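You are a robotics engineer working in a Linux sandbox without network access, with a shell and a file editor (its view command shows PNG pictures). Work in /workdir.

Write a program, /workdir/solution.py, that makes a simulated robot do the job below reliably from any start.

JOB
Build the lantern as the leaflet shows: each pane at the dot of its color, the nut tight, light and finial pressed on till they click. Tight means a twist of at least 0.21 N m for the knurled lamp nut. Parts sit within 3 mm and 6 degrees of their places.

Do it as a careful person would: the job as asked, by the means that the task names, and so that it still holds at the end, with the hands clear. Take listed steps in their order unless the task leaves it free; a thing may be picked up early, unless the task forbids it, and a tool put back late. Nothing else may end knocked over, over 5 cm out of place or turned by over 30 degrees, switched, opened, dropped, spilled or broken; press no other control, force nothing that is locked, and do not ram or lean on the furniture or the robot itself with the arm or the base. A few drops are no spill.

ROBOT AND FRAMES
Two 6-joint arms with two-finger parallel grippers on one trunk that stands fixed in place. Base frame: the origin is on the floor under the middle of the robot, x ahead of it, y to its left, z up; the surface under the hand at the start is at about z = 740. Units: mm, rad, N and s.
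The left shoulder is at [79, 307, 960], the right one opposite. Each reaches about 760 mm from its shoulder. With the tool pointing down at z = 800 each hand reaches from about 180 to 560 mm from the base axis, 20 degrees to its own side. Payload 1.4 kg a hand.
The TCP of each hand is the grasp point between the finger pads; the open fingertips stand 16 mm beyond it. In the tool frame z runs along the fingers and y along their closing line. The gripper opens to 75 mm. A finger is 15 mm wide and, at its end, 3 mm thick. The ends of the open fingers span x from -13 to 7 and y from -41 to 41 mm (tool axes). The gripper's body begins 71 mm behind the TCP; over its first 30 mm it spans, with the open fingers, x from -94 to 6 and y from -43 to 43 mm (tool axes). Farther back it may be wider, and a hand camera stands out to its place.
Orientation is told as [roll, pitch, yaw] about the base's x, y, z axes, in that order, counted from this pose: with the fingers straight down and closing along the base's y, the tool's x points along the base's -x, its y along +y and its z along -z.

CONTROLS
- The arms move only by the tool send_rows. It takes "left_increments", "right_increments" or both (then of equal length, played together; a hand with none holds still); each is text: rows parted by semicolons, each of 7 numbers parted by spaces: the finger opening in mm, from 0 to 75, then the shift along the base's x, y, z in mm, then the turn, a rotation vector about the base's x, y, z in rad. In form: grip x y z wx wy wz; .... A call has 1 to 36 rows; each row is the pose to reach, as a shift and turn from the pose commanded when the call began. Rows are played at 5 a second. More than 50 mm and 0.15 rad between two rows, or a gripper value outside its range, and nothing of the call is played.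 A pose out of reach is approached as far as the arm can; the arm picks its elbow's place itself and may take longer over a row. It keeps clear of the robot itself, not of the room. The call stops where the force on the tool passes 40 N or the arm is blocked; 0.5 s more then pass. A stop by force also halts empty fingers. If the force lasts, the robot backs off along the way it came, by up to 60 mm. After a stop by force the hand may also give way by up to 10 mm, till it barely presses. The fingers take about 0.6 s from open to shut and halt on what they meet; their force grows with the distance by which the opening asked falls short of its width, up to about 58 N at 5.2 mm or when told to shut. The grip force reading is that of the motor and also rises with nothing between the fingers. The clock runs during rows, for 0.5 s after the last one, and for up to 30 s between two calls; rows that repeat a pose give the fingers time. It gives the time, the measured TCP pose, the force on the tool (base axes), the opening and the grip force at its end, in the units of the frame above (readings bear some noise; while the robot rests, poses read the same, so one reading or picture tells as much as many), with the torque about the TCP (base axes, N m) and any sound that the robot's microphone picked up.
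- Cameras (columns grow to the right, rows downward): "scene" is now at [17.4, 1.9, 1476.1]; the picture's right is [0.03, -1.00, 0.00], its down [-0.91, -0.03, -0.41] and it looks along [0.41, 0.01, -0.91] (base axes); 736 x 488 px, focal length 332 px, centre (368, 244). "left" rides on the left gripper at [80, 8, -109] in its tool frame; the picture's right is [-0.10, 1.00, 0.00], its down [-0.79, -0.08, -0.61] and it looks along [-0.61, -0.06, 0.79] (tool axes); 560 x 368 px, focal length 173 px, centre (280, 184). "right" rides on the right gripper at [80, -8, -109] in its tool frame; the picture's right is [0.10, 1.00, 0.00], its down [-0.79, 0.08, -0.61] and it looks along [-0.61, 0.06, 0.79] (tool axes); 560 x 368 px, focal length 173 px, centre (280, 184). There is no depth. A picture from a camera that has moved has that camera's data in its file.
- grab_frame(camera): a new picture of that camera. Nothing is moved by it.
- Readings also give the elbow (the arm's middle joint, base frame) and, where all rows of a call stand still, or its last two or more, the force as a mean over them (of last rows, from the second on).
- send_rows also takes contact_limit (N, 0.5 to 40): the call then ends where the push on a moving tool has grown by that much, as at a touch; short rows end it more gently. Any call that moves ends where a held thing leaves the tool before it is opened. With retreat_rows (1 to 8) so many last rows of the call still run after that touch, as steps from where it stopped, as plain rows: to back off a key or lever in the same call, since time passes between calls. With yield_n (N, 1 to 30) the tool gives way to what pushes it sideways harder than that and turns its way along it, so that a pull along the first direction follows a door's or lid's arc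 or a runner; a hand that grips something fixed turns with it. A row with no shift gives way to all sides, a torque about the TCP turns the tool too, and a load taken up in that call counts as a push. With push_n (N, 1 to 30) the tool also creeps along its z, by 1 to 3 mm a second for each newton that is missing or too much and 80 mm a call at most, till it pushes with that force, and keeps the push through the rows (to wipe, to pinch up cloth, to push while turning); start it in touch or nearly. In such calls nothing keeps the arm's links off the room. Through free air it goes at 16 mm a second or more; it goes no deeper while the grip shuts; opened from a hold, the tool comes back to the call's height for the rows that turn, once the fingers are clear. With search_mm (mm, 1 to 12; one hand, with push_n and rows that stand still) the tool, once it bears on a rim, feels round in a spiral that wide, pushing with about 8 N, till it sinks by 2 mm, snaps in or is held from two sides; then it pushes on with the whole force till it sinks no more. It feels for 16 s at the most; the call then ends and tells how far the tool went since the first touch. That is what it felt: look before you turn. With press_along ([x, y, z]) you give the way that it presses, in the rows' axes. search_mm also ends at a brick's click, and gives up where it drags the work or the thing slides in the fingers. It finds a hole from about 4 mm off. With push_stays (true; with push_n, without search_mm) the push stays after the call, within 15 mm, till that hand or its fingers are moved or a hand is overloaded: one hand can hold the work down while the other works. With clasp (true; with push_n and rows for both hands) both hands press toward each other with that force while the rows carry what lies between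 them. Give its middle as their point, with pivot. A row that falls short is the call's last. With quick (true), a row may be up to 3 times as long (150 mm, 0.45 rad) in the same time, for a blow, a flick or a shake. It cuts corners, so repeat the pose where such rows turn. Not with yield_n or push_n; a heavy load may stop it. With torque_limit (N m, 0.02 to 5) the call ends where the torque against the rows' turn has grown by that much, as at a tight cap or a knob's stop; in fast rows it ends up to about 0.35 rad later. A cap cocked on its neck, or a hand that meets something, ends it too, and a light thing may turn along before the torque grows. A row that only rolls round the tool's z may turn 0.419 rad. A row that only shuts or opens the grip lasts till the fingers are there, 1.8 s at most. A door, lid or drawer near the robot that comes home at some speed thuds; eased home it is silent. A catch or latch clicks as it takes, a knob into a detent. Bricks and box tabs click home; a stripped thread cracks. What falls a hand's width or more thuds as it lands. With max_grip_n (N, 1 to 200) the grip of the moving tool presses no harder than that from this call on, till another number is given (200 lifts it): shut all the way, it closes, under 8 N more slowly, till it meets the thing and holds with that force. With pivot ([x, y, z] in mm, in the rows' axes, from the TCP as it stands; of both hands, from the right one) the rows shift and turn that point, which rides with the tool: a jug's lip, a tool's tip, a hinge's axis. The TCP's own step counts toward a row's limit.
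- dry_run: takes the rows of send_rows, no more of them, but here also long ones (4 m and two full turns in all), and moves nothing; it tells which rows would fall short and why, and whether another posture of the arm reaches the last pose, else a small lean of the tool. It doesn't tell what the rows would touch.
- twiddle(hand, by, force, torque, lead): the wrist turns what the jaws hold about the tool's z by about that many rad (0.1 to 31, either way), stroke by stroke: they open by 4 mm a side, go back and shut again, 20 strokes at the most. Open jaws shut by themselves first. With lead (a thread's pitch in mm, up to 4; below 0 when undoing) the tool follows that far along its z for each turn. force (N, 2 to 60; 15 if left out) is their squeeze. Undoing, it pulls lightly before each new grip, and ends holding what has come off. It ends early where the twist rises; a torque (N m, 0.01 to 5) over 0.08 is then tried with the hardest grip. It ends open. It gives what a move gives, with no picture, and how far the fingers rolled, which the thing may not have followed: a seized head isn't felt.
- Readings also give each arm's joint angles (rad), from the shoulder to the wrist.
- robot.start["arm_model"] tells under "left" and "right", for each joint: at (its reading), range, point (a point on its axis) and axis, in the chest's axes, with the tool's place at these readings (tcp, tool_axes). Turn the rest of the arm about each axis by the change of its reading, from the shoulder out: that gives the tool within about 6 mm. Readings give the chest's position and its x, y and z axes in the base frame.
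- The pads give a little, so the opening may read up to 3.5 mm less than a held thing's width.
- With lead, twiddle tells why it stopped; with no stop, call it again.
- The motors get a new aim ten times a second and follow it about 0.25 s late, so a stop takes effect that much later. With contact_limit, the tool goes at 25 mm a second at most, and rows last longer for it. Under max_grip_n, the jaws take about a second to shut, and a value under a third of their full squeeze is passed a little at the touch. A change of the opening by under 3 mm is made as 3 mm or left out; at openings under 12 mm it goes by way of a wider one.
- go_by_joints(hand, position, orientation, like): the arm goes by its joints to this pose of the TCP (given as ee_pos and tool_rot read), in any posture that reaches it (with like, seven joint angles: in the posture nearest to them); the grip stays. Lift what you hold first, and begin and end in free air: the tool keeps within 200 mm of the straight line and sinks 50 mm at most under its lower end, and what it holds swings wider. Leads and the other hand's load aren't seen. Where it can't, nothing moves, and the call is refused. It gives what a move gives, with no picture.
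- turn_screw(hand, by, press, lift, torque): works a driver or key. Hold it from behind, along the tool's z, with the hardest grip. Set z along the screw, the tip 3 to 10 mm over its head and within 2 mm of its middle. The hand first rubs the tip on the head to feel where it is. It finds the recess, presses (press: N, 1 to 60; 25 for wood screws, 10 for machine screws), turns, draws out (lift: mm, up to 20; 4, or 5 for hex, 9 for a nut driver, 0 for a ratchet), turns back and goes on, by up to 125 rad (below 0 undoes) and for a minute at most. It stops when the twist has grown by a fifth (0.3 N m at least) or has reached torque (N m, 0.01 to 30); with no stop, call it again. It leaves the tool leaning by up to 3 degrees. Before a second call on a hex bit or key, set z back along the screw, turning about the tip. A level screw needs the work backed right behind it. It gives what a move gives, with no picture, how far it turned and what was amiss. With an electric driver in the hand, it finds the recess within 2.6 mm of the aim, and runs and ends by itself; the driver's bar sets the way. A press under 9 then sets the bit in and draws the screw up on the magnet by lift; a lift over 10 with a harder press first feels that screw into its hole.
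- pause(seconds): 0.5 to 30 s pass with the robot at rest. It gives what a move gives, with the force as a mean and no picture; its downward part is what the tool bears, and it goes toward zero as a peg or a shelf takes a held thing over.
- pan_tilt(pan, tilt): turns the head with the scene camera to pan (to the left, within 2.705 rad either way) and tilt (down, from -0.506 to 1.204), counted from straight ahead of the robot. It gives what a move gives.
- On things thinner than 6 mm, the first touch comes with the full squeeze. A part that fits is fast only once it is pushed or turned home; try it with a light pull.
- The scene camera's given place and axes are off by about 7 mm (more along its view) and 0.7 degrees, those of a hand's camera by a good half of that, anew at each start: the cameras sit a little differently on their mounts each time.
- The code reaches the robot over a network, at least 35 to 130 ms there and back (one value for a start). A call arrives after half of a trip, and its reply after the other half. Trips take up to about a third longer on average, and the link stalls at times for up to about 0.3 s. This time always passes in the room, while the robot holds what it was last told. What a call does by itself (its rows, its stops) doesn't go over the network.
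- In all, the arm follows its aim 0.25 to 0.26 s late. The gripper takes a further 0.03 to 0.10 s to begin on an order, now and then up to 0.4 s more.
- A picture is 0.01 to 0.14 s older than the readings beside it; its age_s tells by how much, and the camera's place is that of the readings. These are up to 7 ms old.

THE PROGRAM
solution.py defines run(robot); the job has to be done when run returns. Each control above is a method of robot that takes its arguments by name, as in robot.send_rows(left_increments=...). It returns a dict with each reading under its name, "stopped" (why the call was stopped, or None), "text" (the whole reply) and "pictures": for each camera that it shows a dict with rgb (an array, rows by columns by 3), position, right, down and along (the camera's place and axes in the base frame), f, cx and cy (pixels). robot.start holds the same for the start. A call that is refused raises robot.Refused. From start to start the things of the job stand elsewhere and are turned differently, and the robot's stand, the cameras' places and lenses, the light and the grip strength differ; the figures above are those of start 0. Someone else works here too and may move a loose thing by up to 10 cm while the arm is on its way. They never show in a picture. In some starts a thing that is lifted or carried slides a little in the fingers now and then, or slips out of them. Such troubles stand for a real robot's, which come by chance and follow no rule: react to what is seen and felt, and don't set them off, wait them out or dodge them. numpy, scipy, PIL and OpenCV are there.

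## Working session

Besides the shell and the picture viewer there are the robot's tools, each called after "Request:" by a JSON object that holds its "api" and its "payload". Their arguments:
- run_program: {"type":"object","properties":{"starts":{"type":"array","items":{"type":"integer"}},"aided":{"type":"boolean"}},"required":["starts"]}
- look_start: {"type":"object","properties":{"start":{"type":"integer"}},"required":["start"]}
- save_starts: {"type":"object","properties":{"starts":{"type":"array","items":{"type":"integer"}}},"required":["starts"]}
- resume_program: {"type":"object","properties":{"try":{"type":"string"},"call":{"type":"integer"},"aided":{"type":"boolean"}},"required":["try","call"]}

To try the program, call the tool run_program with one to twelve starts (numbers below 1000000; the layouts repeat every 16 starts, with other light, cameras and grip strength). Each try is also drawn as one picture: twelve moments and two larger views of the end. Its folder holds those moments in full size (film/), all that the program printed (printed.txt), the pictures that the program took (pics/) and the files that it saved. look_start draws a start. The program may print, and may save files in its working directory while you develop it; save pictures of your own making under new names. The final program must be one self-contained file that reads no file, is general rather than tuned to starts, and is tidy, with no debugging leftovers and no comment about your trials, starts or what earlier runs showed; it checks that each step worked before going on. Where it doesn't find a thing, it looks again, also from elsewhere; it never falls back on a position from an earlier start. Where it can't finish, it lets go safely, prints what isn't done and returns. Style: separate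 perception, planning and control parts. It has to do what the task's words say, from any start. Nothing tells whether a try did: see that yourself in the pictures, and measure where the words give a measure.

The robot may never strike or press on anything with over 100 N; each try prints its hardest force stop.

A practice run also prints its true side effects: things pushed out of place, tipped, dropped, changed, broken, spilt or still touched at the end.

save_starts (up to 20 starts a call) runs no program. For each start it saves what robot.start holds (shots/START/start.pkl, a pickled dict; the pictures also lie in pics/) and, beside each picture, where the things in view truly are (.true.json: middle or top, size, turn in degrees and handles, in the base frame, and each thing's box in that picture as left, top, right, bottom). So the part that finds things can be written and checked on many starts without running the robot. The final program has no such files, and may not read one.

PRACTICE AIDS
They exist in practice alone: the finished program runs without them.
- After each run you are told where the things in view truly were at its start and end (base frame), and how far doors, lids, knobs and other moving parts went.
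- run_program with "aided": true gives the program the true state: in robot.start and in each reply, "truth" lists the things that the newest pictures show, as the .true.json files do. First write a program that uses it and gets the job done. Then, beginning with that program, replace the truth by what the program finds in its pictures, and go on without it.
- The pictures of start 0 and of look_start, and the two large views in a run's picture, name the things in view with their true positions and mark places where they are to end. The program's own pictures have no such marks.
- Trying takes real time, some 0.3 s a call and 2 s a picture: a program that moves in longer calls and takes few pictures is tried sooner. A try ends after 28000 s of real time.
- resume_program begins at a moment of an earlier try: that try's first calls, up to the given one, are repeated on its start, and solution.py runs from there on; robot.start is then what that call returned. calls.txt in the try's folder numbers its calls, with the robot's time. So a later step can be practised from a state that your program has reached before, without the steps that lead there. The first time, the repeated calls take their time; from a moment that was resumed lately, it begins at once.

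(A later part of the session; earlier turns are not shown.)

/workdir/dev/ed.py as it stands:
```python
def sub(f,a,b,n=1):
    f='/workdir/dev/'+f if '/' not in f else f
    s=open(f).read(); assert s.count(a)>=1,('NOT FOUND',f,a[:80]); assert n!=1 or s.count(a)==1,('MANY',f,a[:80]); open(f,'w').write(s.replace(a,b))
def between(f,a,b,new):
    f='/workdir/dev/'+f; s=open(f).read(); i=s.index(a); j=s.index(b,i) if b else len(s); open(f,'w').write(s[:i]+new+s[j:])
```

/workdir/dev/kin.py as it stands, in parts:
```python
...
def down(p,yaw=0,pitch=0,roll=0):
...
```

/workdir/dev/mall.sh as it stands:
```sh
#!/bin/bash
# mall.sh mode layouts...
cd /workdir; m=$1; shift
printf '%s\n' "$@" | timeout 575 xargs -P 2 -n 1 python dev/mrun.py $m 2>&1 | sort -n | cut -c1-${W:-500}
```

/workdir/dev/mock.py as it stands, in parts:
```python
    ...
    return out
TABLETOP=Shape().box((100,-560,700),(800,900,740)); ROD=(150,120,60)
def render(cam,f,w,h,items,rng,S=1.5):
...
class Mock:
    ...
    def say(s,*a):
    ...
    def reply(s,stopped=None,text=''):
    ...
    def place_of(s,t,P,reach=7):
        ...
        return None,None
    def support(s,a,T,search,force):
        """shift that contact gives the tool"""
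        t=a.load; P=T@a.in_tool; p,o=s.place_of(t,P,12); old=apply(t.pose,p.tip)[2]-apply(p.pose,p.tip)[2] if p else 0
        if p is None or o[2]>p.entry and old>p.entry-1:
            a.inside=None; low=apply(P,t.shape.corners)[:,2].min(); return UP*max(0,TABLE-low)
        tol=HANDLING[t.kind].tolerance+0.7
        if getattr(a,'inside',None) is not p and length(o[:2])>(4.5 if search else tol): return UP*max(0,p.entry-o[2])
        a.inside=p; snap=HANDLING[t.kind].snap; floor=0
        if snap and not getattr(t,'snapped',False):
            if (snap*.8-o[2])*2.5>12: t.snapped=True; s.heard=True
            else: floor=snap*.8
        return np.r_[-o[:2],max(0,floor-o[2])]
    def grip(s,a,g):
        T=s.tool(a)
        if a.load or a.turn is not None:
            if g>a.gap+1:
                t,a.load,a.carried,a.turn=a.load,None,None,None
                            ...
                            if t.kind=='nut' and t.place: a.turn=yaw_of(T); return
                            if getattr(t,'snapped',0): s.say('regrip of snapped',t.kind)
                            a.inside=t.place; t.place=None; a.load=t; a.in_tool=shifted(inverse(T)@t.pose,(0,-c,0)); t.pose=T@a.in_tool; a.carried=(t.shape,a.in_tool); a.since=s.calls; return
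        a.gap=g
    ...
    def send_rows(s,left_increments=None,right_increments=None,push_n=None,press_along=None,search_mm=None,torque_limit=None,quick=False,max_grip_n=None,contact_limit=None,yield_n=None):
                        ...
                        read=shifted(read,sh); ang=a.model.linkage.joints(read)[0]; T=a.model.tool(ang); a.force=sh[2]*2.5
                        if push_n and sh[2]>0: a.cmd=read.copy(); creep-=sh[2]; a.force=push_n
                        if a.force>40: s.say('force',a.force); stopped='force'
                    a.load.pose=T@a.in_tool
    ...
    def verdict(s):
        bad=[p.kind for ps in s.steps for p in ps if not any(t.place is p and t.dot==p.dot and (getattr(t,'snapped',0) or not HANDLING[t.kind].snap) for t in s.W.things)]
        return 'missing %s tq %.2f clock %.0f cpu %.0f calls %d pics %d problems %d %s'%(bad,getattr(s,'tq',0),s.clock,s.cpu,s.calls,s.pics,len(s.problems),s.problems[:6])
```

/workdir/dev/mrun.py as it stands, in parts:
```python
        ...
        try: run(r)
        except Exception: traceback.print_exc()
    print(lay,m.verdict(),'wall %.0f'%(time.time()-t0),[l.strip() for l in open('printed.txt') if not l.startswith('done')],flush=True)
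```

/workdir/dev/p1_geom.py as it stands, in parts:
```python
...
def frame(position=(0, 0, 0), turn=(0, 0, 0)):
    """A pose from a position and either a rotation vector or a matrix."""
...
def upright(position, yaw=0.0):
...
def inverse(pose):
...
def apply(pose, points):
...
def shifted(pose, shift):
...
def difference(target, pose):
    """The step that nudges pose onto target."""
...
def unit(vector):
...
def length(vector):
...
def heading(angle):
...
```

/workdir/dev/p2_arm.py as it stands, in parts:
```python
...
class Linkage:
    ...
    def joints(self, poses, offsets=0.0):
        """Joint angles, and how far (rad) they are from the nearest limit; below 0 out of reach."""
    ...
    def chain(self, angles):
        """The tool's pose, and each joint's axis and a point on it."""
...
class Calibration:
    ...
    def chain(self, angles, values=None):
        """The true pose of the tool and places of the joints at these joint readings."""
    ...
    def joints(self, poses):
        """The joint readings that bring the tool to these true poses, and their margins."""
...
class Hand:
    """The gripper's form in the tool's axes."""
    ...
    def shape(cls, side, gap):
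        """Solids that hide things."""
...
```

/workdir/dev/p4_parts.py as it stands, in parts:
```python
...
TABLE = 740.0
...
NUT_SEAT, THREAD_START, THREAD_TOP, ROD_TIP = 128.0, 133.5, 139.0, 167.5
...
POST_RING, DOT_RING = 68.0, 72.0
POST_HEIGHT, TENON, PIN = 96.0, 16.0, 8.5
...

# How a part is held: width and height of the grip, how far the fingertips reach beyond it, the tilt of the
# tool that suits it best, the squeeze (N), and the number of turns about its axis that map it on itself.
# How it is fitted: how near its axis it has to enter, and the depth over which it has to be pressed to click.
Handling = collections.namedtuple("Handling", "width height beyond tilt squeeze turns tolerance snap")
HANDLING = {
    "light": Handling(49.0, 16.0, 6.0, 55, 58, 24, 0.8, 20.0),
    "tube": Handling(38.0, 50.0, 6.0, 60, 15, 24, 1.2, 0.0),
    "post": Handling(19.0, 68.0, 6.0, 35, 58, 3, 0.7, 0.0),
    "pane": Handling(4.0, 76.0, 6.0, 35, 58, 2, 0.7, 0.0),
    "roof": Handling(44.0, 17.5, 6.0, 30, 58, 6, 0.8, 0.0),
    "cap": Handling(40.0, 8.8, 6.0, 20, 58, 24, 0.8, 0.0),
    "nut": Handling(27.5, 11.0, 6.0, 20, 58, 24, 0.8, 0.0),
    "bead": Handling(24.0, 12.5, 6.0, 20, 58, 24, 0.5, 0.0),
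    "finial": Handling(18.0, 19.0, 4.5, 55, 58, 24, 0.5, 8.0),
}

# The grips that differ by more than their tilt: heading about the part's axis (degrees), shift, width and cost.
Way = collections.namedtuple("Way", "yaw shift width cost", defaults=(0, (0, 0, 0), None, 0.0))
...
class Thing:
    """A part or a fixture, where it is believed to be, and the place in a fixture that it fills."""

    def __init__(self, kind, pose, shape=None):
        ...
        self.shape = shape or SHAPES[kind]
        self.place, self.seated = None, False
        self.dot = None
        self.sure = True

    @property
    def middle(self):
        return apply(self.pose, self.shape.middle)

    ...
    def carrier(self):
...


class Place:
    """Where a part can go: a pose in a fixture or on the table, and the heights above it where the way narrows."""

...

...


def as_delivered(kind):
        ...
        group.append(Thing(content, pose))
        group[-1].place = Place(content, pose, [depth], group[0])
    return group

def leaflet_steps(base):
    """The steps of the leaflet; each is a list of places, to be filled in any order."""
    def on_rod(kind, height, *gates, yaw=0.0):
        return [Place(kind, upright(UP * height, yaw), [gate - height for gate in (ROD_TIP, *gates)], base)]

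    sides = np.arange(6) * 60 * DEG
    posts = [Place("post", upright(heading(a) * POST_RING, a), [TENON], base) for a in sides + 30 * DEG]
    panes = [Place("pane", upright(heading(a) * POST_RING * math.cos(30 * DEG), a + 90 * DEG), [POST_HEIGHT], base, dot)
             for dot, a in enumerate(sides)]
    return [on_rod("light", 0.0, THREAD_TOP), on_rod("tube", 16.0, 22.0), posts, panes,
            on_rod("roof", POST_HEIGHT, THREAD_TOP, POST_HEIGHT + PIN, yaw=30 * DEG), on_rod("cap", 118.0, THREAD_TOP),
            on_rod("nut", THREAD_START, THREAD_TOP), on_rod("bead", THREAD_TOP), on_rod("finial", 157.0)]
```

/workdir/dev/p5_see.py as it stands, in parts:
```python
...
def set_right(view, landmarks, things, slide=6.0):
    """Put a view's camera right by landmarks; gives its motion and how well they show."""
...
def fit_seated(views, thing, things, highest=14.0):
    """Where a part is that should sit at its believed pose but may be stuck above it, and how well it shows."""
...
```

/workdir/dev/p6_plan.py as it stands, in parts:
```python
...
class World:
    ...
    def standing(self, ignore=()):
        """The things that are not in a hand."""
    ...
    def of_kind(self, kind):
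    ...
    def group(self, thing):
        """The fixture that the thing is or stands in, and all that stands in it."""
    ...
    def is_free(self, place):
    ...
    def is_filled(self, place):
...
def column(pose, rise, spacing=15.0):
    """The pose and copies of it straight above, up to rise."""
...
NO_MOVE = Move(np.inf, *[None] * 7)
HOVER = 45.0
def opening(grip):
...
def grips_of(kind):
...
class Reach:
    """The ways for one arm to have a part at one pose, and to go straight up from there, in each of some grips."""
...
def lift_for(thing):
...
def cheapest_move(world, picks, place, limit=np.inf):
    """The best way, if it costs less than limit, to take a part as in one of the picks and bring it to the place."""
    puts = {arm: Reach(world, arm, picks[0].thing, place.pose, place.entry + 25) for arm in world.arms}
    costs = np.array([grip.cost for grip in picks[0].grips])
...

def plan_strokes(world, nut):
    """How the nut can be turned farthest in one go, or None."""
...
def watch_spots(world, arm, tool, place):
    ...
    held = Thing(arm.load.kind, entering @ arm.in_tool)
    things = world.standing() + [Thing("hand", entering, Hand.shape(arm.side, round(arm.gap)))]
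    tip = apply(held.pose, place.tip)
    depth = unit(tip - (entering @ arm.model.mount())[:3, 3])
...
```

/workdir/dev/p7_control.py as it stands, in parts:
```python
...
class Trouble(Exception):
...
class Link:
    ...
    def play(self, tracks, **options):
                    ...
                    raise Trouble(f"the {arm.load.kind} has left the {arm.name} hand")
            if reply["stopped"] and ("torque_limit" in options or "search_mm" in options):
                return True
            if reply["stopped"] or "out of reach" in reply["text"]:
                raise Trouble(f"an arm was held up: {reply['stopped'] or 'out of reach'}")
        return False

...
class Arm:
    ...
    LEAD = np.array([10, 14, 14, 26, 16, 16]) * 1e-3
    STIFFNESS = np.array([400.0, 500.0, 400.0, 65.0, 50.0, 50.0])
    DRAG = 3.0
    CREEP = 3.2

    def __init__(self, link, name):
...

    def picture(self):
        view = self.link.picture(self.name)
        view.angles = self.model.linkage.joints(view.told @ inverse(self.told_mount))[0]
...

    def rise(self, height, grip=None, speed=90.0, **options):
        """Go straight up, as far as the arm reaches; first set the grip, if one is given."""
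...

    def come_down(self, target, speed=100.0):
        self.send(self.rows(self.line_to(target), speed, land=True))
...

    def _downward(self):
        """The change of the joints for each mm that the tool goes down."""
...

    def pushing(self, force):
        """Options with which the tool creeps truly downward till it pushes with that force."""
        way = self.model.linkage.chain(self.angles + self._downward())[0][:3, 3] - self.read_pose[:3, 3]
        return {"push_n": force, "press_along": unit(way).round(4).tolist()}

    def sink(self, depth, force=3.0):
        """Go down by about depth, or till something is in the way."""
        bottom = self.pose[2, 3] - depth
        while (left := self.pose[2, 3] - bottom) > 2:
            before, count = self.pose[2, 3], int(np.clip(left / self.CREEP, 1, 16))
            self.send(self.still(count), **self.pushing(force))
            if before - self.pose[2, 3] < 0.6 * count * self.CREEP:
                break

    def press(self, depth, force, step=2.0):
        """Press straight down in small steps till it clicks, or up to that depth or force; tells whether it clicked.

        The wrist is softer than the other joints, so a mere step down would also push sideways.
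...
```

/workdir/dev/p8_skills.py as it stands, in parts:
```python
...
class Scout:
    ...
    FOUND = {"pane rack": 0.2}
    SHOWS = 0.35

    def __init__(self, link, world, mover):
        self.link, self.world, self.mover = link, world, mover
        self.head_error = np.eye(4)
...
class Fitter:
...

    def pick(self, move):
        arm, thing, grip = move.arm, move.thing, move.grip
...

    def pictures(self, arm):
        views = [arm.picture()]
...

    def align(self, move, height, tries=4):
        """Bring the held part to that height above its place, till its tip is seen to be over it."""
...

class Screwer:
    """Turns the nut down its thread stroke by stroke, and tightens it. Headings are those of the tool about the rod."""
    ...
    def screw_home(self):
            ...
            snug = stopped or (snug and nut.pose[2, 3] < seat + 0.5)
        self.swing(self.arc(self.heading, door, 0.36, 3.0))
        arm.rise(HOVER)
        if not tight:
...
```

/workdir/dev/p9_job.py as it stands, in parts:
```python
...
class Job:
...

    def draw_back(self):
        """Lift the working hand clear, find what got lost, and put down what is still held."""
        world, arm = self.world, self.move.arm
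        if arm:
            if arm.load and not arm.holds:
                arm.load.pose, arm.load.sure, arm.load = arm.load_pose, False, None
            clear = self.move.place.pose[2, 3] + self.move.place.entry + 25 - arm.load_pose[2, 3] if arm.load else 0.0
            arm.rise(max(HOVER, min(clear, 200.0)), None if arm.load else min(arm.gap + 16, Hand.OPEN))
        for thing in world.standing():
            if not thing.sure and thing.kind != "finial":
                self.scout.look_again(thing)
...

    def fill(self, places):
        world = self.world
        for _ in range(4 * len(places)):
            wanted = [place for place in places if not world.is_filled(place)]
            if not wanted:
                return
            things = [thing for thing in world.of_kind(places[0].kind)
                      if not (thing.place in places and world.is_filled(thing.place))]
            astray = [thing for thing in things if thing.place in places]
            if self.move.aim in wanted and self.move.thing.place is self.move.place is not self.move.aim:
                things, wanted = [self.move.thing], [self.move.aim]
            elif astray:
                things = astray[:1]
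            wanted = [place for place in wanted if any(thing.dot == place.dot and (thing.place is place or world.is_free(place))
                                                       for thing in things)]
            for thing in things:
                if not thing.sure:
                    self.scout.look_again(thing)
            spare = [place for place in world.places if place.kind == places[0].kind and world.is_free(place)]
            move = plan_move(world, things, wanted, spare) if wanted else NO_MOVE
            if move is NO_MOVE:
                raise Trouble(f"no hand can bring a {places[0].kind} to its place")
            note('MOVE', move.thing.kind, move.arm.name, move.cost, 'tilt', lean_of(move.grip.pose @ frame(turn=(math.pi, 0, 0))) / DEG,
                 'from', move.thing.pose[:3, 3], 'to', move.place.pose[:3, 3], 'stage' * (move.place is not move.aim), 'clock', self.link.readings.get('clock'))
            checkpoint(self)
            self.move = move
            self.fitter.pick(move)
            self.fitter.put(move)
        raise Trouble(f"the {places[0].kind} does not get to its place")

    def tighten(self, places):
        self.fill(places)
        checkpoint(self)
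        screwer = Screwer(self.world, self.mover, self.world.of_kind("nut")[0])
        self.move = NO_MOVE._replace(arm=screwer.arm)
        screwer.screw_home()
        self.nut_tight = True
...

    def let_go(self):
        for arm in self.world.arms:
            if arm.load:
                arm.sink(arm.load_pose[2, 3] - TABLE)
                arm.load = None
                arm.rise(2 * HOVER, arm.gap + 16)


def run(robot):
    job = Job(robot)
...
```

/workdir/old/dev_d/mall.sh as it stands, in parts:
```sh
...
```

```bash
cd /workdir; PYTHONPATH=dev python - <<'EOF'
from ed import *
P4='p4_parts.py'; P5='p5_see.py'; P6='p6_plan.py'; P7='p7_control.py'; P8='p8_skills.py'; P9='p9_job.py'
between(P4,'# How a part is held','# The grips that differ','''# How a part is held: width and height of the grip, how far the fingertips reach beyond it, the tilt of the
# tool that suits it best, the squeeze (N), the number of turns about its axis that map it on itself,
# and whether it has to be pressed on till it clicks.
Handling = collections.namedtuple("Handling", "width height beyond tilt squeeze turns clicks")
HANDLING = {
    "light": Handling(49.0, 16.0, 6.0, 60, 58, 24, True),
    "tube": Handling(38.0, 50.0, 6.0, 60, 15, 24, False),
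    "post": Handling(19.0, 68.0, 6.0, 35, 58, 3, False),
    "pane": Handling(4.0, 76.0, 6.0, 35, 58, 2, False),
    "roof": Handling(44.0, 17.5, 6.0, 30, 58, 6, False),
    "cap": Handling(40.0, 8.8, 6.0, 20, 58, 24, False),
    "nut": Handling(27.5, 11.0, 6.0, 20, 58, 24, False),
    "bead": Handling(24.0, 12.5, 6.0, 20, 58, 24, False),
    "finial": Handling(18.0, 19.0, 4.5, 55, 58, 24, True),
}

''')
between(P4,'class Place:','    @property\n    def pose(self):\n        return self.carrier.pose','''# Where the way into a place narrows: the height above the seat, and how well the part has to be centred there.
Gate = collections.namedtuple("Gate", "height tolerance")


class Place:
    """Where a part can go: a pose in a fixture or on the table, and the gates above it, highest first."""

    def __init__(self, kind, local, gates=(), carrier=None, dot=None):
        self.kind, self.local, self.gates, self.carrier, self.dot = kind, local, gates, carrier, dot
        self.entry = gates[0].height if gates else 0.0
        self.safe = min(gates[-1].height - 3, 43.0 if kind == "light" else 25.0) if gates else 0.0
        self.tip = -UP * TENON * (kind == "post")

''')
sub(P4,'''    """Where a part can go: a pose in a fixture or on the table, and the gates above it, highest first."""
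''','''    """Where a part can go: a pose in a fixture or on the table, and the gates above it, highest first.

    Below the height safe the part is guided all the way, and only has to be pushed or let go.
    """
''')
sub(P4,'Place(content, pose, [depth], group[0])','Place(content, pose, [Gate(depth, 0.7)], group[0])')
between(P4,'def leaflet_steps','','''def leaflet_steps(base):
    """The steps of the leaflet; each is a list of places, to be filled in any order."""
    def on_rod(kind, height, *gates, yaw=0.0):
        return [Place(kind, upright(UP * height, yaw), [Gate(top - height, play) for top, play in gates], base)]

    sides = np.arange(6) * 60 * DEG
    posts = [Place("post", upright(heading(a) * POST_RING, a), [Gate(TENON, 0.7)], base) for a in sides + 30 * DEG]
    panes = [Place("pane", upright(heading(a) * POST_RING * math.cos(30 * DEG), a + 90 * DEG),
                   [Gate(POST_HEIGHT, 0.7)], base, dot) for dot, a in enumerate(sides)]
    over_thread = (ROD_TIP, 1.5), (THREAD_TOP, 0.8)
    return [on_rod("light", 0.0, *over_thread), on_rod("tube", 16.0, (ROD_TIP, 6.0), (22.0, 0.9)), posts, panes,
            on_rod("roof", POST_HEIGHT, *over_thread, (POST_HEIGHT + PIN, 1.2), yaw=30 * DEG),
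            on_rod("cap", 118.0, *over_thread), on_rod("nut", THREAD_START, *over_thread),
            on_rod("bead", THREAD_TOP, (ROD_TIP, 0.5)), on_rod("finial", 157.0, (ROD_TIP, 0.5))]
''')

# planning
sub(P6,'Reach(world, arm, picks[0].thing, place.pose, place.entry + 25) for arm in world.arms}',
 'Reach(world, arm, picks[0].thing, place.pose, place.entry + 25, picks[0].grips) for arm in world.arms}')
sub(P6,'def plan_strokes(world, nut):','''def plan_press(world, thing):
    """The most upright grip in which a hand can press on a part that stands in its place."""
    grips = [grip._replace(cost=4 * math.acos(-grip.pose[2, 2])) for grip in grips_of(thing.kind)]
    return cheapest_move(world, [Reach(world, arm, thing, thing.pose, HOVER, grips) for arm in world.arms], thing.place)


def plan_strokes(world, nut):''')
sub(P6,'''    things = world.standing() + [Thing("hand", entering, Hand.shape(arm.side, round(arm.gap)))]
''','''    hand = Hand.shape(arm.side, round(arm.gap))
    things = world.standing() + [Thing("hand", entering @ frame((x, 0, 3)), hand) for x in (-4, 4)]
''')

# control
sub(P7,'''            if reply["stopped"] and ("torque_limit" in options or "search_mm" in options):
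                return True
            if reply["stopped"] or "out of reach" in reply["text"]:
                raise Trouble(f"an arm was held up: {reply['stopped'] or 'out of reach'}")
''','''            if reply["stopped"] and options.keys() & {"contact_limit", "torque_limit", "search_mm"}:
                return True
            if reply["stopped"]:
                raise Trouble(f"an arm was held up: {reply['stopped']}")
            if "out of reach" in reply["text"] and "push_n" not in options and any(
                    length((arm.read_pose - poses[arm][done])[:3, 3]) > 15 for arm in tracks):
                raise Trouble("an arm fell short of its aim")
''')
sub(P7,'''    STIFFNESS = np.array([400.0, 500.0, 400.0, 65.0, 50.0, 50.0])
    DRAG = 3.0
    CREEP = 3.2
''','')
between(P7,'    @property\n    def upward_force','    def picture(self):\n        view = self.link','')
between(P7,'    def rise(self','    def come_down','''    def open(self, gap):
        self.load = None
        self.send(self.still(2), gap)

    def rise(self, height, speed=90.0, **options):
        """Go straight up, as far as the arm reaches; tells whether a limit ended it."""
        path, margin = self.model.joints(column(self.pose, height, 5))
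        path = np.vstack([path[:1], path[:np.argmin(np.r_[margin, -1] > min(0.02, margin[0] - 0.005))]])
        return self.send(self.rows([path], speed), **options)

    def lower(self, depth):
        """Go slowly straight down by depth, or till something is in the way; tells whether something was."""
        return depth > 0 and self.send(self.paced(self.line_to(shifted(self.pose, -UP * depth))[0], 25), contact_limit=10)

''')
between(P7,'    def _downward','','''    def pushing(self, force):
        """Options with which the tool creeps truly downward till it pushes with that force."""
        here, below = self.model.linkage.chain(self.model.joints(np.array([self.pose, shifted(self.pose, -UP)]))[0])[0]
        return {"push_n": force, "press_along": unit((below - here)[:3, 3]).round(4).tolist()}

    def press(self, forces, clicks):
        """Push down with each force in turn for as long as the tool sinks, till the link has heard more than so many clicks."""
        for force in forces:
            for _ in range(4):
                if self.link.clicks > clicks:
                    return
                before = self.pose[2, 3]
                self.send(self.still(6), **self.pushing(force))
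                note('   press', force, self.pose[2, 3] - before, brief(self))
                if before - self.pose[2, 3] < 3:
                    break
''')

sub(P8,'''    SHOWS = 0.3
    PRESS = 26.0
''','''    SHOWS = 0.3
    ABOVE = 3.5
    TRIES = 7
''')
between(P8,'    def pick(self, move):','    def pictures(self, arm):','''    def take(self, move, lift):
        """Close the hand on a part, with room above to lift it by so much."""
        arm, thing, grip = move.arm, move.thing, move.grip
        self.mover.go(arm, shifted(move.tool, UP * HOVER), opening(grip), column(move.tool, lift, 50))
        self.watched = False
        grasp = inverse(thing.pose) @ move.tool
        for radius, height in ((14.0, 9.0), (4.0, 0.0)):
            self.aim(arm, thing, radius)
            arm.come_down(shifted(inverse(arm.drift) @ thing.pose @ grasp, UP * height))
        miss = apply(inverse(arm.drift @ arm.pose) @ thing.pose @ grasp, Hand.PINCH) - Hand.PINCH
        arm.send(arm.still(2), 0, max_grip_n=HANDLING[thing.kind].squeeze)
        note('shut', miss, brief(arm))
        if not max(1.2, grip.width - 5) < arm.gap < grip.width + 3:
            self.lose(thing)
        arm.load, arm.width, arm.in_tool = thing, arm.gap, shifted(inverse(grip.pose), miss * (1, 0, 1))
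        thing.place, thing.seated = None, False

    def carry(self, move):
        """Bring a part to its place, set it in and let go."""
        lift = lift_for(move.thing)
        self.take(move, lift)
        move.arm.rise(lift)
        self.put(move)

    def put(self, move):
        arm, place, other = move.arm, move.place, self.world.other(move.arm)
        tool = place.pose @ move.spin @ inverse(arm.in_tool)
        spots = watch_spots(self.world, arm, tool, place) if place.carrier else ()
        self.watched = self.mover.go(arm, shifted(tool, UP * (place.entry + 15)), None,
                                     column(tool, place.entry + 25, 50), spots)
        clicks = self.link.clicks
        if place.carrier:
            self.watched = self.watched or self.watch_from(other, spots)
            self.insert(move, spots)
            arm.press((6, 10, 14, 18) if HANDLING[place.kind].clicks else (8,) * (self.offset(move)[2] > 2.5), clicks)
        else:
            arm.lower(30)
        self.release(move, self.link.clicks > clicks)

    def press_home(self, move):
        """Take a part that stands in its place anew, and press it on as hard as it may need."""
        clicks = self.link.clicks
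        self.take(move, HOVER)
        move.arm.press((10, 15, 20, 25, 30), clicks)
        self.release(move, self.link.clicks > clicks, pressed=True)

    def release(self, move, clicked=False, pressed=False):
        """Let go of the held part at its place, and see whether it sits there."""
        arm, thing, place = move.arm, move.thing, move.place
        thing.pose = place.pose @ move.spin
        thing.place, thing.sure = (place, True) if place.carrier else (None, False)
        arm.open(arm.gap + 16)
        arm.rise(HOVER)
        if place.carrier:
            gap = self.seat_gap(arm, thing, clicked)
            thing.seated = (clicked or pressed and gap < 1.2) if HANDLING[thing.kind].clicks else gap < 2

    def watch_from(self, watcher, spots, away=0.0):
        """Take the watching hand to the next of the spots that lies so far away; tells whether it got to one."""
        spots = (spot for spot in spots if length((spot - watcher.pose)[:3, 3]) >= away)
        return any(self.mover.try_go({watcher: spot}) for spot in itertools.islice(spots, 6))

''')
between(P8,'    def align(self, move','class Screwer','''    def align(self, move, gate, bias, tries=4):
        """Bring the held part just over a gate, till it is seen to be in line with it."""
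        arm = move.arm
        for attempt in range(tries):
            above = UP * (gate.height + self.ABOVE) + bias
            goal, miss = shifted(move.place.pose @ move.spin, above), self.offset(move) - above
            turn = length(difference(goal, arm.load_pose)[3:])
            note('align', round(gate.height), miss, difference(arm.load_pose, goal)[3:] / DEG)
            if max(length(miss[:2]) / gate.tolerance, turn / DEG / max(1.0, gate.tolerance)) < 1 + attempt / tries \\
                    and 1.5 - self.ABOVE < miss[2] < 15:
                return
            arm.settle(inverse(arm.drift) @ goal @ inverse(arm.in_tool), apply(arm.in_tool, move.place.tip),
                       0.8 * gate.tolerance)
            self.measure(move)

    def insert(self, move, spots):
        """Lower the held part from gate to gate till it is safely in.

        Where it is blocked, it is lined up anew. If that is not enough, the hand also feels about,
        the watcher looks from elsewhere, and at last the aim is varied a little.
        """
        arm, place = move.arm, move.place
        gate, blocks = place.gates[0], 0
        self.measure(move, 6.0)
        while blocks < self.TRIES:
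            self.align(move, gate, heading(2.4 * blocks) * 0.8 * (blocks > 3))
            below = next((other for other in place.gates if other.height < gate.height - 20), None)
            end = below.height + self.ABOVE if below else -2.0
            arm.lower(self.offset(move)[2] - end)
            if blocks and self.offset(move)[2] > gate.height - 2.5:
                arm.send(arm.still(3), search_mm=4, **arm.pushing(5))
                note('felt', self.offset(move), brief(arm))
                arm.lower(self.offset(move)[2] - end)
            note('sank', self.offset(move), brief(arm))
            self.measure(move)
            aside, height = length(self.offset(move)[:2]), self.offset(move)[2]
            if height < place.safe and aside < 3:
                return note('in', self.offset(move))
            if below and height < end + 3:
                gate = below
                continue
            blocks += 1
            if aside > 3 + 2 * place.gates[0].tolerance:
                gate = place.gates[0]
            elif aside > 3 and height < gate.height:
                gate = min((other for other in place.gates if other.height > height - 3), default=gate)
            else:
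                gate = next((other for other in place.gates if abs(other.height - height) < 3), Gate(height, 0.6))
            note('blocked', blocks, self.offset(move), gate)
            arm.rise(max(0.0, gate.height + self.ABOVE - height), 50.0)
            if blocks == 3 and self.watch_from(self.world.other(arm), spots, 120.0):
                self.watched = True
                self.measure(move)
        raise Trouble(f"the {move.thing.kind} does not go in")

    def seat_gap(self, arm, thing, clicked):
        """How far above its seat a part is seen after it was let go."""
        things, landmarks = self.world.standing(), self.world.group(thing)
        landmarks.remove(thing)
        views = self.pictures(arm)
        dump('seat', self.world, arm, views, thing=thing, landmarks=landmarks)
        views = [view for view in views if set_right(view, landmarks, things)[1] > 0.8 * self.SHOWS]
        if clicked and HANDLING[thing.kind].clicks:
            note('seat', thing.kind, 'clicked', len(views), views and fit_seated(views, thing, things, thing.place.safe + 5)[0][2, 3] - thing.pose[2, 3])
            return 0.0
        if not views:
            self.lose(landmarks[0])
        pose, quality = fit_seated(views, thing, things, thing.place.safe + 5)
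        note('seat', thing.kind, len(views), quality, difference(pose, thing.pose))
        if quality < 0.7 * self.SHOWS:
            self.lose(thing)
        gap = pose[2, 3] - thing.pose[2, 3]
        if gap > 2 or HANDLING[thing.kind].clicks:
            thing.pose = pose
        return gap


''')
sub(P8,'''        self.swing(self.arc(self.heading, door, 0.36, 3.0))
        arm.rise(HOVER)''','''        self.swing(self.arc(self.heading, door, 0.36, 3.0))
        arm.rise(HOVER)''')
EOF
grep -n "rise(" dev/p*.py
```

```text
dev/p7_control.py:169:    def rise(self, height, speed=90.0, **options):
dev/p8_skills.py:285:        move.arm.rise(lift)
dev/p8_skills.py:316:        arm.rise(HOVER)
dev/p8_skills.py:403:            arm.rise(max(0.0, gate.height + self.ABOVE - height), 50.0)
dev/p8_skills.py:517:        arm.rise(HOVER)
dev/p9_job.py:52:            arm.rise(max(HOVER, min(clear, 200.0)), None if arm.load else min(arm.gap + 16, Hand.OPEN))
dev/p9_job.py:125:                arm.rise(2 * HOVER, arm.gap + 16)
```

```bash
cd /workdir; PYTHONPATH=dev python - <<'EOF'
from ed import *
P4='p4_parts.py'; P5='p5_see.py'; P6='p6_plan.py'; P7='p7_control.py'; P8='p8_skills.py'; P9='p9_job.py'
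sub(P4,'self.place, self.seated = None, False\n        self.dot','self.place, self.seated, self.presses = None, False, 0\n        self.dot')
between(P8,'    def insert(self, move, spots):','    def seat_gap','''    def is_in(self, move):
        offset = self.offset(move)
        return move.place.carrier and offset[2] < move.place.safe and length(offset[:2]) < 3

    def insert(self, move, spots):
        """Lower the held part from gate to gate till it is safely in.

        Where it is blocked the hand feels about, and if that fails lines it up anew over the gate.
        Later the watcher looks from elsewhere, and at last the aim is varied a little.
        """
        arm, place = move.arm, move.place
        gate, blocks = place.gates[0], 0
        self.measure(move, 6.0)
        while blocks < self.TRIES:
            self.align(move, gate, heading(2.4 * blocks) * 0.8 * (blocks > 2))
            below = next((other for other in place.gates if other.height < gate.height), None)
            end = below.height + self.ABOVE if below else -2.0
            arm.lower(self.offset(move)[2] - end)
            note('sank', self.offset(move), brief(arm))
            if self.offset(move)[2] > max(end + 3, place.safe):
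                arm.send(arm.still(3), search_mm=4, **arm.pushing(5))
                note('felt', self.offset(move), brief(arm))
                arm.lower(self.offset(move)[2] - end)
            self.measure(move)
            height = self.offset(move)[2]
            note('at', self.offset(move))
            if self.is_in(move):
                return
            if below and height < end + 3:
                gate = below
                continue
            blocks += 1
            gate = min((other for other in place.gates if other.height > height - 3), default=place.gates[0])
            note('blocked', blocks, gate)
            if height < gate.height - 3:
                arm.rise(gate.height - height, 50.0)
            if blocks == 2 and self.watch_from(self.world.other(arm), spots, 120.0):
                self.watched = True
                self.measure(move)
        raise Trouble(f"the {move.thing.kind} does not go in")

''')
sub(P8,'''        self.take(move, lift)
        move.arm.rise(lift)''','''        self.take(move, lift)
        move.thing.presses = 0
        move.arm.rise(lift)''')
between(P8,'    def press_home','    def watch_from','''    def press_home(self, move):
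        """Take hold of a part that is in its place but not home, and press it down."""
        clicks = self.link.clicks
        self.take(move, HOVER)
        move.thing.presses += 1
        move.arm.press((10, 15, 20, 25, 30) if HANDLING[move.thing.kind].clicks else (8, 14), clicks)
        self.release(move, self.link.clicks > clicks)

    def release(self, move, clicked=False):
        """Let go of the held part at its place, and see whether it sits there."""
        arm, thing, place = move.arm, move.thing, move.place
        thing.pose = place.pose @ move.spin
        thing.place, thing.sure = (place, True) if place.carrier else (None, False)
        arm.open(arm.gap + 16)
        arm.rise(HOVER)
        if place.carrier and HANDLING[thing.kind].clicks:
            note('clicked', clicked, clicked and self.seat_gap(arm, Thing(thing.kind, thing.pose), place))
            thing.seated = clicked or self.seat_gap(arm, thing, place) < 1.2 * thing.presses > 0
        elif place.carrier:
            thing.seated = self.seat_gap(arm, thing, place) < 2

''')
between(P8,'    def seat_gap','class Screwer','''    def seat_gap(self, arm, thing, place):
        """How far above its seat a part is seen after it was let go."""
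        things = [other for other in self.world.standing() if other.place is not place]
        landmarks = [other for other in self.world.group(place.carrier) if other in things]
        views = self.pictures(arm)
        dump('seat', self.world, arm, views, thing=thing, landmarks=landmarks)
        views = [view for view in views if set_right(view, landmarks, things + [thing])[1] > 0.8 * self.SHOWS]
        if not views:
            self.lose(landmarks[0])
        pose, quality = fit_seated(views, thing, things, place.safe + 5)
        note('seat', thing.kind, len(views), quality, difference(pose, thing.pose))
        if quality < 0.7 * self.SHOWS:
            self.lose(thing)
        gap = pose[2, 3] - thing.pose[2, 3]
        if gap > 2:
            thing.pose = pose
        return gap


''')
between(P9,'    def draw_back','        for thing in world.standing():\n            if not thing.sure','''    def draw_back(self):
        """Lift the working hand clear, find what got lost, and put down what is still held."""
        world, arm = self.world, self.move.arm
        if arm:
            self.fitter.withdraw(self.move)
''')
sub(P8,'    def watch_from(self','''    def withdraw(self, move):
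        """Take the hand up, with its part unless that has slipped out, is safely in or is stuck."""
        arm = move.arm
        if arm.load and arm.holds:
            if self.is_in(move):
                return self.release(move)
            if not arm.rise(np.clip(move.place.entry + 25 - self.offset(move)[2], HOVER, 200), contact_limit=22):
                return
        if arm.load:
            arm.load.pose, arm.load.sure = arm.load_pose, False
        if not arm.grip:
            arm.open(arm.gap + 16)
        arm.rise(HOVER)

    def watch_from(self''')
between(P9,'    def fill(self','    def tighten','''    def fill(self, places):
        for _ in range(4 * len(places) + 1):
            if all(map(self.world.is_filled, places)):
                return
            checkpoint(self)
            self.move, action = self.next_move(places)
            note('MOVE', action.__name__, self.move.thing.kind, self.move.arm.name, self.move.cost, 'tilt', math.acos(-self.move.grip.pose[2, 2]) / DEG,
                 'from', self.move.thing.pose[:3, 3], 'to', self.move.place.pose[:3, 3], 'stage' * (self.move.place is not self.move.aim), 'clock', self.link.readings.get('clock'))
            action(self.move)
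        raise Trouble(f"the {places[0].kind} does not get to its place")

    def next_move(self, places):
        """What to do next toward filling these places: a move, and the skill that makes it."""
        world, kind = self.world, places[0].kind
        for thing in world.of_kind(kind):
            if not thing.sure:
                self.scout.look_again(thing)
        wanted = [place for place in places if not world.is_filled(place)]
        things = [thing for thing in world.of_kind(kind) if thing.place in wanted or thing.place not in places]
        astray = [thing for thing in things if thing.place in places]
        if self.move.aim in wanted and self.move.thing.place is self.move.place is not self.move.aim:
            things, wanted = [self.move.thing], [self.move.aim]
        elif astray:
            thing, things = astray[0], astray[:1]
            if thing.dot == thing.place.dot and thing.presses < 1 + HANDLING[kind].clicks \\
                    and (thing.pose - thing.place.pose)[2, 3] < thing.place.safe and (move := plan_press(world, thing)).arm:
                return move, self.fitter.press_home
        wanted = [place for place in wanted if any(thing.dot == place.dot and (thing.place is place or world.is_free(place))
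                                                   for thing in things)]
        spare = [place for place in world.places if place.kind == kind and world.is_free(place)]
        move = plan_move(world, things, wanted, spare) if wanted else NO_MOVE
        if not move.arm:
            raise Trouble(f"no hand can bring a {kind} to its place")
        return move, self.fitter.carry

''')
between(P9,'    def let_go','def run','''    def let_go(self):
        for arm in self.world.arms:
            if arm.load:
                arm.lower(min(arm.load_pose[2, 3] - TABLE, 175))
                arm.open(arm.gap + 16)
                arm.rise(2 * HOVER)


''')
M='mock.py'
between(M,'    def support(s,a,T,search,force):','    def grip(s,a,g):','''    def support(s,a,T,search,force):
        """shift that contact gives the tool"""
        t=a.load; P=T@a.in_tool; p,o=s.place_of(t,P,14); old=apply(t.pose,p.tip)[2]-apply(p.pose,p.tip)[2] if p else 0
        if p is None or o[2]>p.entry and old>p.entry-1:
            low=apply(P,t.shape.corners)[:,2].min(); return UP*max(0,TABLE-low)
        play=99
        for g in p.gates:
            if o[2]<g.height:
                if old>=g.height-.3 and min(play,length(o[:2]))>(4.5 if search else g.tolerance+0.7): return UP*(g.height-o[2])
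                play=g.tolerance*1.5 if g is not p.gates[-1] and g.tolerance>1 else .3
        snap=SNAP.get(t.kind,0); floor=0
        if snap and not getattr(t,'snapped',False):
            if o[2]<snap and max((snap-o[2])*2.5,force or 0)>getattr(s,'snap_n',{}).get(t.kind,13): t.snapped=True; s.heard=True
            else: floor=snap
        return np.r_[-o[:2]*max(0,1-play/max(length(o[:2]),1e-6)),max(0,floor-o[2])]
''')
sub(M,"TABLETOP=","SNAP={'light':15,'finial':3}\nTABLETOP=")
sub(M,"""            snap=HANDLING[t.kind].snap
            t.pose=upright(p.pose[:3,3]+UP*(snap*.8 if snap""","""            snap=SNAP.get(t.kind,0)
            t.pose=upright(p.pose[:3,3]+UP*(snap if snap""")
sub(M,"if push_n and sh[2]>0: a.cmd=read.copy(); creep-=sh[2]; a.force=push_n","if push_n and sh[2]>0: a.cmd=read.copy(); creep-=sh[2]; a.force=push_n\n                        if contact_limit and a.force>contact_limit: a.cmd=read.copy(); stopped='contact'; a.force=0")
sub(M,"not HANDLING[t.kind].snap","t.kind not in SNAP")
sub(M,"if getattr(t,'snapped',0): s.say('regrip of snapped',t.kind)\n                            a.inside=t.place;","if getattr(t,'snapped',0): s.say('regrip of snapped',t.kind)\n                            a.inside=t.place;")
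EOF
time dev/mall.sh n 1 2 0 10
```

```text
                                                                  ~~~~~^~~~~~~~~~~~~~~~~~~~~~~~~~~~~~
                                                                  ~~~~~^~~~~~~~~~~~~~~~~~~~~~~~~~~~~~
                                                                  ~~~~~^~~~~~~~~~~~~~~~~~~~~~~~~~~~~~
                                                                  ~~~~~^~~~~~~~~~~~~~~~~~~~~~~~~~~~~~
                         ~~~~~~~~~^^^^^^^^
                         ~~~~~~~~~^^^^^^^^
                         ~~~~~~~~~^^^^^^^^
                         ~~~~~~~~~^^^^^^^^
         ~~~^^^
         ~~~^^^
         ~~~^^^
         ~~~^^^
    action(self.move)
    action(self.move)
    action(self.move)
    action(self.move)
    arm.press((6, 10, 14, 18) if HANDLING[place.kind].clicks else (8,) * (self.offset(move)[2] > 2.5), clicks)
    arm.press((6, 10, 14, 18) if HANDLING[place.kind].clicks else (8,) * (self.offset(move)[2] > 2.5), clicks)
    arm.press((6, 10, 14, 18) if HANDLING[place.kind].clicks else (8,) * (self.offset(move)[2] > 2.5), clicks)
    arm.press((6, 10, 14, 18) if HANDLING[place.kind].clicks else (8,) * (self.offset(move)[2] > 2.5), clicks)
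    job.build()
    job.build()
    job.build()
    job.build()
    return work()
    return work()
    return work()
    return work()
    self.persist(lambda: self.fill(places))
    self.persist(lambda: self.fill(places))
    self.persist(lambda: self.fill(places))
    self.persist(lambda: self.fill(places))
    self.persist(lambda: self.fill(places))
    self.persist(lambda: self.fill(places))
    self.persist(lambda: self.fill(places))
    self.persist(lambda: self.fill(places))
    self.put(move)
    self.put(move)
    self.put(move)
    self.put(move)
    try: run(r)
    try: run(r)
    try: run(r)
    try: run(r)
    ~~~~~~^^^^^^^^^^^
    ~~~~~~^^^^^^^^^^^
    ~~~~~~^^^^^^^^^^^
    ~~~~~~^^^^^^^^^^^
    ~~~~~~~~^^^^^^
    ~~~~~~~~^^^^^^
    ~~~~~~~~^^^^^^
    ~~~~~~~~^^^^^^
    ~~~~~~~~~^^
    ~~~~~~~~~^^
    ~~~~~~~~~^^
    ~~~~~~~~~^^
    ~~~~~~~~~~~~^^^^^^^^^^^^^^^^^^^^^^^^^^^
    ~~~~~~~~~~~~^^^^^^^^^^^^^^^^^^^^^^^^^^^
    ~~~~~~~~~~~~^^^^^^^^^^^^^^^^^^^^^^^^^^^
    ~~~~~~~~~~~~^^^^^^^^^^^^^^^^^^^^^^^^^^^
  File "/workdir/dev/mrun.py", line 16, in <module>
  File "/workdir/dev/mrun.py", line 16, in <module>
  File "/workdir/dev/mrun.py", line 16, in <module>
  File "/workdir/dev/mrun.py", line 16, in <module>
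  File "/workdir/dev/p8_skills.py", line 287, in carry
  File "/workdir/dev/p8_skills.py", line 287, in carry
  File "/workdir/dev/p8_skills.py", line 287, in carry
  File "/workdir/dev/p8_skills.py", line 287, in carry
  File "/workdir/dev/p8_skills.py", line 299, in put
  File "/workdir/dev/p8_skills.py", line 299, in put
  File "/workdir/dev/p8_skills.py", line 299, in put
  File "/workdir/dev/p8_skills.py", line 299, in put
  File "/workdir/dev/p9_job.py", line 134, in run
  File "/workdir/dev/p9_job.py", line 134, in run
  File "/workdir/dev/p9_job.py", line 134, in run
  File "/workdir/dev/p9_job.py", line 134, in run
  File "/workdir/dev/p9_job.py", line 27, in <lambda>
  File "/workdir/dev/p9_job.py", line 27, in <lambda>
  File "/workdir/dev/p9_job.py", line 27, in <lambda>
  File "/workdir/dev/p9_job.py", line 27, in <lambda>
  File "/workdir/dev/p9_job.py", line 27, in build
  File "/workdir/dev/p9_job.py", line 27, in build
  File "/workdir/dev/p9_job.py", line 27, in build
  File "/workdir/dev/p9_job.py", line 27, in build
  File "/workdir/dev/p9_job.py", line 38, in persist
  File "/workdir/dev/p9_job.py", line 38, in persist
  File "/workdir/dev/p9_job.py", line 38, in persist
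  File "/workdir/dev/p9_job.py", line 38, in persist
  File "/workdir/dev/p9_job.py", line 76, in fill
  File "/workdir/dev/p9_job.py", line 76, in fill
  File "/workdir/dev/p9_job.py", line 76, in fill
  File "/workdir/dev/p9_job.py", line 76, in fill
0 missing ['tube', 'post', 'post', 'post', 'post', 'post', 'post', 'pane', 'pane', 'pane', 'pane', 'pane', 'pane', 'roof', 'cap', 'nut', 'bead', 'finial'] tq 0.00 clock 140 cpu 11 calls 82 pics 44 problems 0 [] wall 16 []
Traceback (most recent call last):
Traceback (most recent call last):
Traceback (most recent call last):
Traceback (most recent call last):
TypeError: can't multiply sequence by non-int of type 'numpy.bool'
TypeError: can't multiply sequence by non-int of type 'numpy.bool'
TypeError: can't multiply sequence by non-int of type 'numpy.bool'
TypeError: can't multiply sequence by non-int of type 'numpy.bool'
1 missing ['tube', 'post', 'post', 'post', 'post', 'post', 'post', 'pane', 'pane', 'pane', 'pane', 'pane', 'pane', 'roof', 'cap', 'nut', 'bead', 'finial'] tq 0.00 clock 137 cpu 11 calls 83 pics 44 problems 0 [] wall 15 []
2 missing ['tube', 'post', 'post', 'post', 'post', 'post', 'post', 'pane', 'pane', 'pane', 'pane', 'pane', 'pane', 'roof', 'cap', 'nut', 'bead', 'finial'] tq 0.00 clock 139 cpu 12 calls 79 pics 42 problems 0 [] wall 17 []
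10 missing ['tube', 'post', 'post', 'post', 'post', 'post', 'post', 'pane', 'pane', 'pane', 'pane', 'pane', 'pane', 'roof', 'cap', 'nut', 'bead', 'finial'] tq 0.00 clock 143 cpu 18 calls 82 pics 44 problems 0 [] wall 24 []
real	0m42.911s
user	1m13.463s
sys	0m0.605s
```

```bash
cd /workdir; PYTHONPATH=dev python - <<'EOF'
from ed import *
sub('p8_skills.py','''            arm.press((6, 10, 14, 18) if HANDLING[place.kind].clicks else (8,) * (self.offset(move)[2] > 2.5), clicks)
''','''            if HANDLING[place.kind].clicks or self.offset(move)[2] > 2.5:
                arm.press((6, 10, 14, 18) if HANDLING[place.kind].clicks else (8,), clicks)
''')
sub('mrun.py',"except Exception: traceback.print_exc()","except Exception: print(' '.join(traceback.format_exc().splitlines()[-4:]))")
EOF
time dev/mall.sh n 1 2 0 10
```

```text
0 missing [] tq 0.31 clock 814 cpu 58 calls 456 pics 216 problems 2 ['collision left -1.2 thing 5 [ 239. -104.  756.]', 'collision left -1.2 thing 6 [366.   6. 898.]'] wall 85 ['trouble: the pane has shifted in the hand', 'the lantern is built']
1 missing [] tq 0.30 clock 801 cpu 50 calls 470 pics 226 problems 0 [] wall 77 ['trouble: the pane has shifted in the hand', 'trouble: the pane has shifted in the hand', 'the lantern is built']
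2 missing [] tq 0.31 clock 885 cpu 54 calls 507 pics 238 problems 2 ['collision left -1.4 thing 5 [595.  33. 755.]', 'collision left -1.4 thing 7 [418.  18. 897.]'] wall 82 ['trouble: the pane has shifted in the hand', 'trouble: the pane has shifted in the hand', 'the lantern is built']
10 missing [] tq 0.31 clock 873 cpu 66 calls 482 pics 225 problems 3 ['collision right -1.3 thing 5 [ 193. -348.  756.]', 'collision right -1.2 thing 1 [ 193. -348.  756.]', 'collision right -1.1 thing 7 [358. -92. 898.]'] wall 96 ['trouble: the pane has shifted in the hand', 'the lantern is built']
real	2m58.250s
user	5m37.497s
sys	0m0.623s
```

```bash
cd /workdir; grep -B14 -m2 "TROUBLE" mruns/n01_0/trace.txt | cut -c1-210; grep MOVE mruns/n00_0/trace.txt | cut -c1-150
```

```text
[201] shut [ 0.41 -0.72 -0.26] F [0. 0. 3.] T [0 0 0] gap 3.0/0 
[202]   go [('left', 2, 9), ('right', 2, 25)]
[205]    fit [0.76 0.69 0.72 0.59] [110 117 451 860] sd [0.16 0.13 0.27]
[205]   measure 0.73 0.59 slid [-0.19 -0.11 -0.  ] dG [-0.09  0.01  0.13  0.   -0.    0.  ] drift [0.08 0.01 0.01]
[205] align 96 [ 1.18  0.05 11.41] [-0.04 -0.06 -0.02]
[206]    settle [-0.25 -0.28  0.58]
[208]    fit [0.75 0.68 0.71 0.59] [109 117 529 832] sd [0.14 0.13 0.23]
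[208]   measure 0.72 0.59 slid [-0.   -0.03  0.  ] dG [-0.05  0.01  0.1  -0.   -0.    0.  ] drift [0.03 0.02 0.  ]
[208] align 96 [-0.16 -0.3   0.54] [-0.03 -0.09 -0.01]
[209] sank [-0.25 -0.01  0.02] F [0. 0. 8.] T [0 0 0] gap 3.0/0 
[211]    fit [0.   0.24 0.74 0.55] [  0   1 647 629] sd [1.67 0.5  1.81]
[211]   measure 0.24 0.55 slid [ 0.08 -0.03  0.  ] dG [ 2.77  0.   -2.83 -0.    0.05 -0.  ] drift [-0.    0.14 -0.12]
[211]    fit [0.   0.2  0.74 0.54] [  0  23 648 613] sd [0.84 0.5  1.07]
[211]   measure 0.2 0.54 slid [ 0.  0. -0.] dG [ 9.3   0.13 -8.21 -0.    0.15  0.  ] drift [-0.07  0.17 -0.12]
[211] TROUBLE the pane has shifted in the hand
--
[217] aim pane 0.79 [638] [-0.15  0.33 -0.45  0.    0.   -0.  ]
[217]   own 0.74 [113] [-0.12 -0.   -0.03  0.    0.    0.  ]
[219] aim pane 0.77 [685] [0.05 0.02 0.05 0.   0.   0.  ]
[219]   own 0.73 [113] [-0.16 -0.1  -0.08 -0.    0.   -0.  ]
[221] shut [ 0.53  0.05 -0.49] F [0.  0.  3.3] T [0 0 0] gap 3.0/0 
[222]   go [('left', 2, 15), ('right', 2, 28)]
[225]    fit [0.83 0.69 0.74 0.7 ] [114  92 661 714] sd [0.14 0.12 0.22]
[225]   measure 0.78 0.7 slid [0.2  0.13 0.  ] dG [-0.29 -0.17  0.26 -0.   -0.    0.  ] drift [ 0.08 -0.07  0.05]
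[225] align 96 [-0.26  0.21 11.16] [ 0.07 -0.01 -0.05]
[226] sank [-0.29  0.18  0.06] F [0.  0.  8.7] T [0 0 0] gap 3.0/0 
[228]    fit [0.   0.   0.71 0.7 ] [  0   0 771 686] sd [2.  0.5 2. ]
[228]   measure 0.0 0.7 slid [-0.01 -0.01 -0.  ] dG [-0.  0. -0.  0. -0.  0.] drift [ 0.16 -0.07 -0.04]
[228]    fit [0.   0.   0.71 0.7 ] [  0   0 771 690] sd [2.  0.5 2. ]
[228]   measure 0.0 0.7 slid [ 0.  0. -0.] dG [ 0. -0. -0. -0. -0.  0.] drift [ 0.16 -0.04 -0.04]
[228] TROUBLE the pane has shifted in the hand
[43] MOVE carry light left 1.8 tilt 55.0 from [ 325.71 -182.44  740.  ] to [369.08  -1.18 764.  ]  clock 67.8
[66] MOVE carry tube right 0.79 tilt 60.0 from [ 518.59 -382.16  740.  ] to [369.35  -1.2  780.  ]  clock 109.9
[86] MOVE carry post left 1.26 tilt 20.0 from [467.16 249.42 763.3 ] to [427.75 -35.75 764.  ]  clock 144.4
[108] MOVE carry post left 0.91 tilt 20.0 from [421.27 238.47 763.3 ] to [368.3  -69.24 764.  ]  clock 180.2
[125] MOVE carry post left 0.72 tilt 35.0 from [479.41 203.26 763.3 ] to [370.07  66.68 764.  ]  clock 208.4
[145] MOVE carry post left 0.34 tilt 35.0 from [490.99 156.81 763.3 ] to [310.1  -34.48 764.  ]  clock 239.8
[162] MOVE carry post left 0.34 tilt 35.0 from [432.86 191.79 763.3 ] to [428.44  32.2  764.  ]  clock 268.8
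[179] MOVE carry post left 0.29 tilt 35.0 from [444.49 145.08 763.3 ] to [310.68  33.57 764.  ]  clock 294.6
[196] MOVE carry pane left 3.14 tilt 55.0 from [ 419.96 -144.98  746.  ] to [399.16  49.43 764.  ]  clock 321.3
[213] MOVE carry pane right 1.24 tilt 25.0 from [ 426.58 -178.07  746.  ] to [339.2  -51.87 764.  ]  clock 353.2
[230] MOVE carry pane right 1.05 tilt 25.0 from [ 446.58 -278.57  746.  ] to [427.99  -1.83 764.  ]  clock 383.2
[253] MOVE carry pane right 0.69 tilt 25.0 from [ 433.01 -211.99  746.  ] to [310.25  -0.65 764.  ]  clock 422.3
[270] MOVE carry pane right 0.67 tilt 25.0 from [ 453.34 -311.92  746.  ] to [340.18  50.13 764.  ]  clock 455.6
[287] MOVE carry pane right 0.61 tilt 25.0 from [ 439.7 -245.3  746. ] to [398.09 -52.36 764.  ]  clock 486.4
[304] MOVE carry roof left 0.57 tilt 30.0 from [262.27 244.04 740.  ] to [369.17  -1.15 860.  ]  clock 514.3
[327] MOVE carry cap left 1.61 tilt 20.0 from [ 240.75 -110.29  740.  ] to [368.95  -1.02 882.  ]  clock 546.2
[350] MOVE carry nut left 2.28 tilt 20.0 from [ 241.67 -189.06  740.  ] to [369.15  -0.82 897.5 ]  clock 577.9
[414] MOVE carry bead right 1.28 tilt 25.0 from [ 399.1  -381.61  740.  ] to [369.12  -0.88 903.  ]  clock 743.2
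[437] MOVE carry finial right 1.4 tilt 55.0 from [ 183.16 -329.29  748.  ] to [369.12  -1.18 921.  ]  clock 780.5
```

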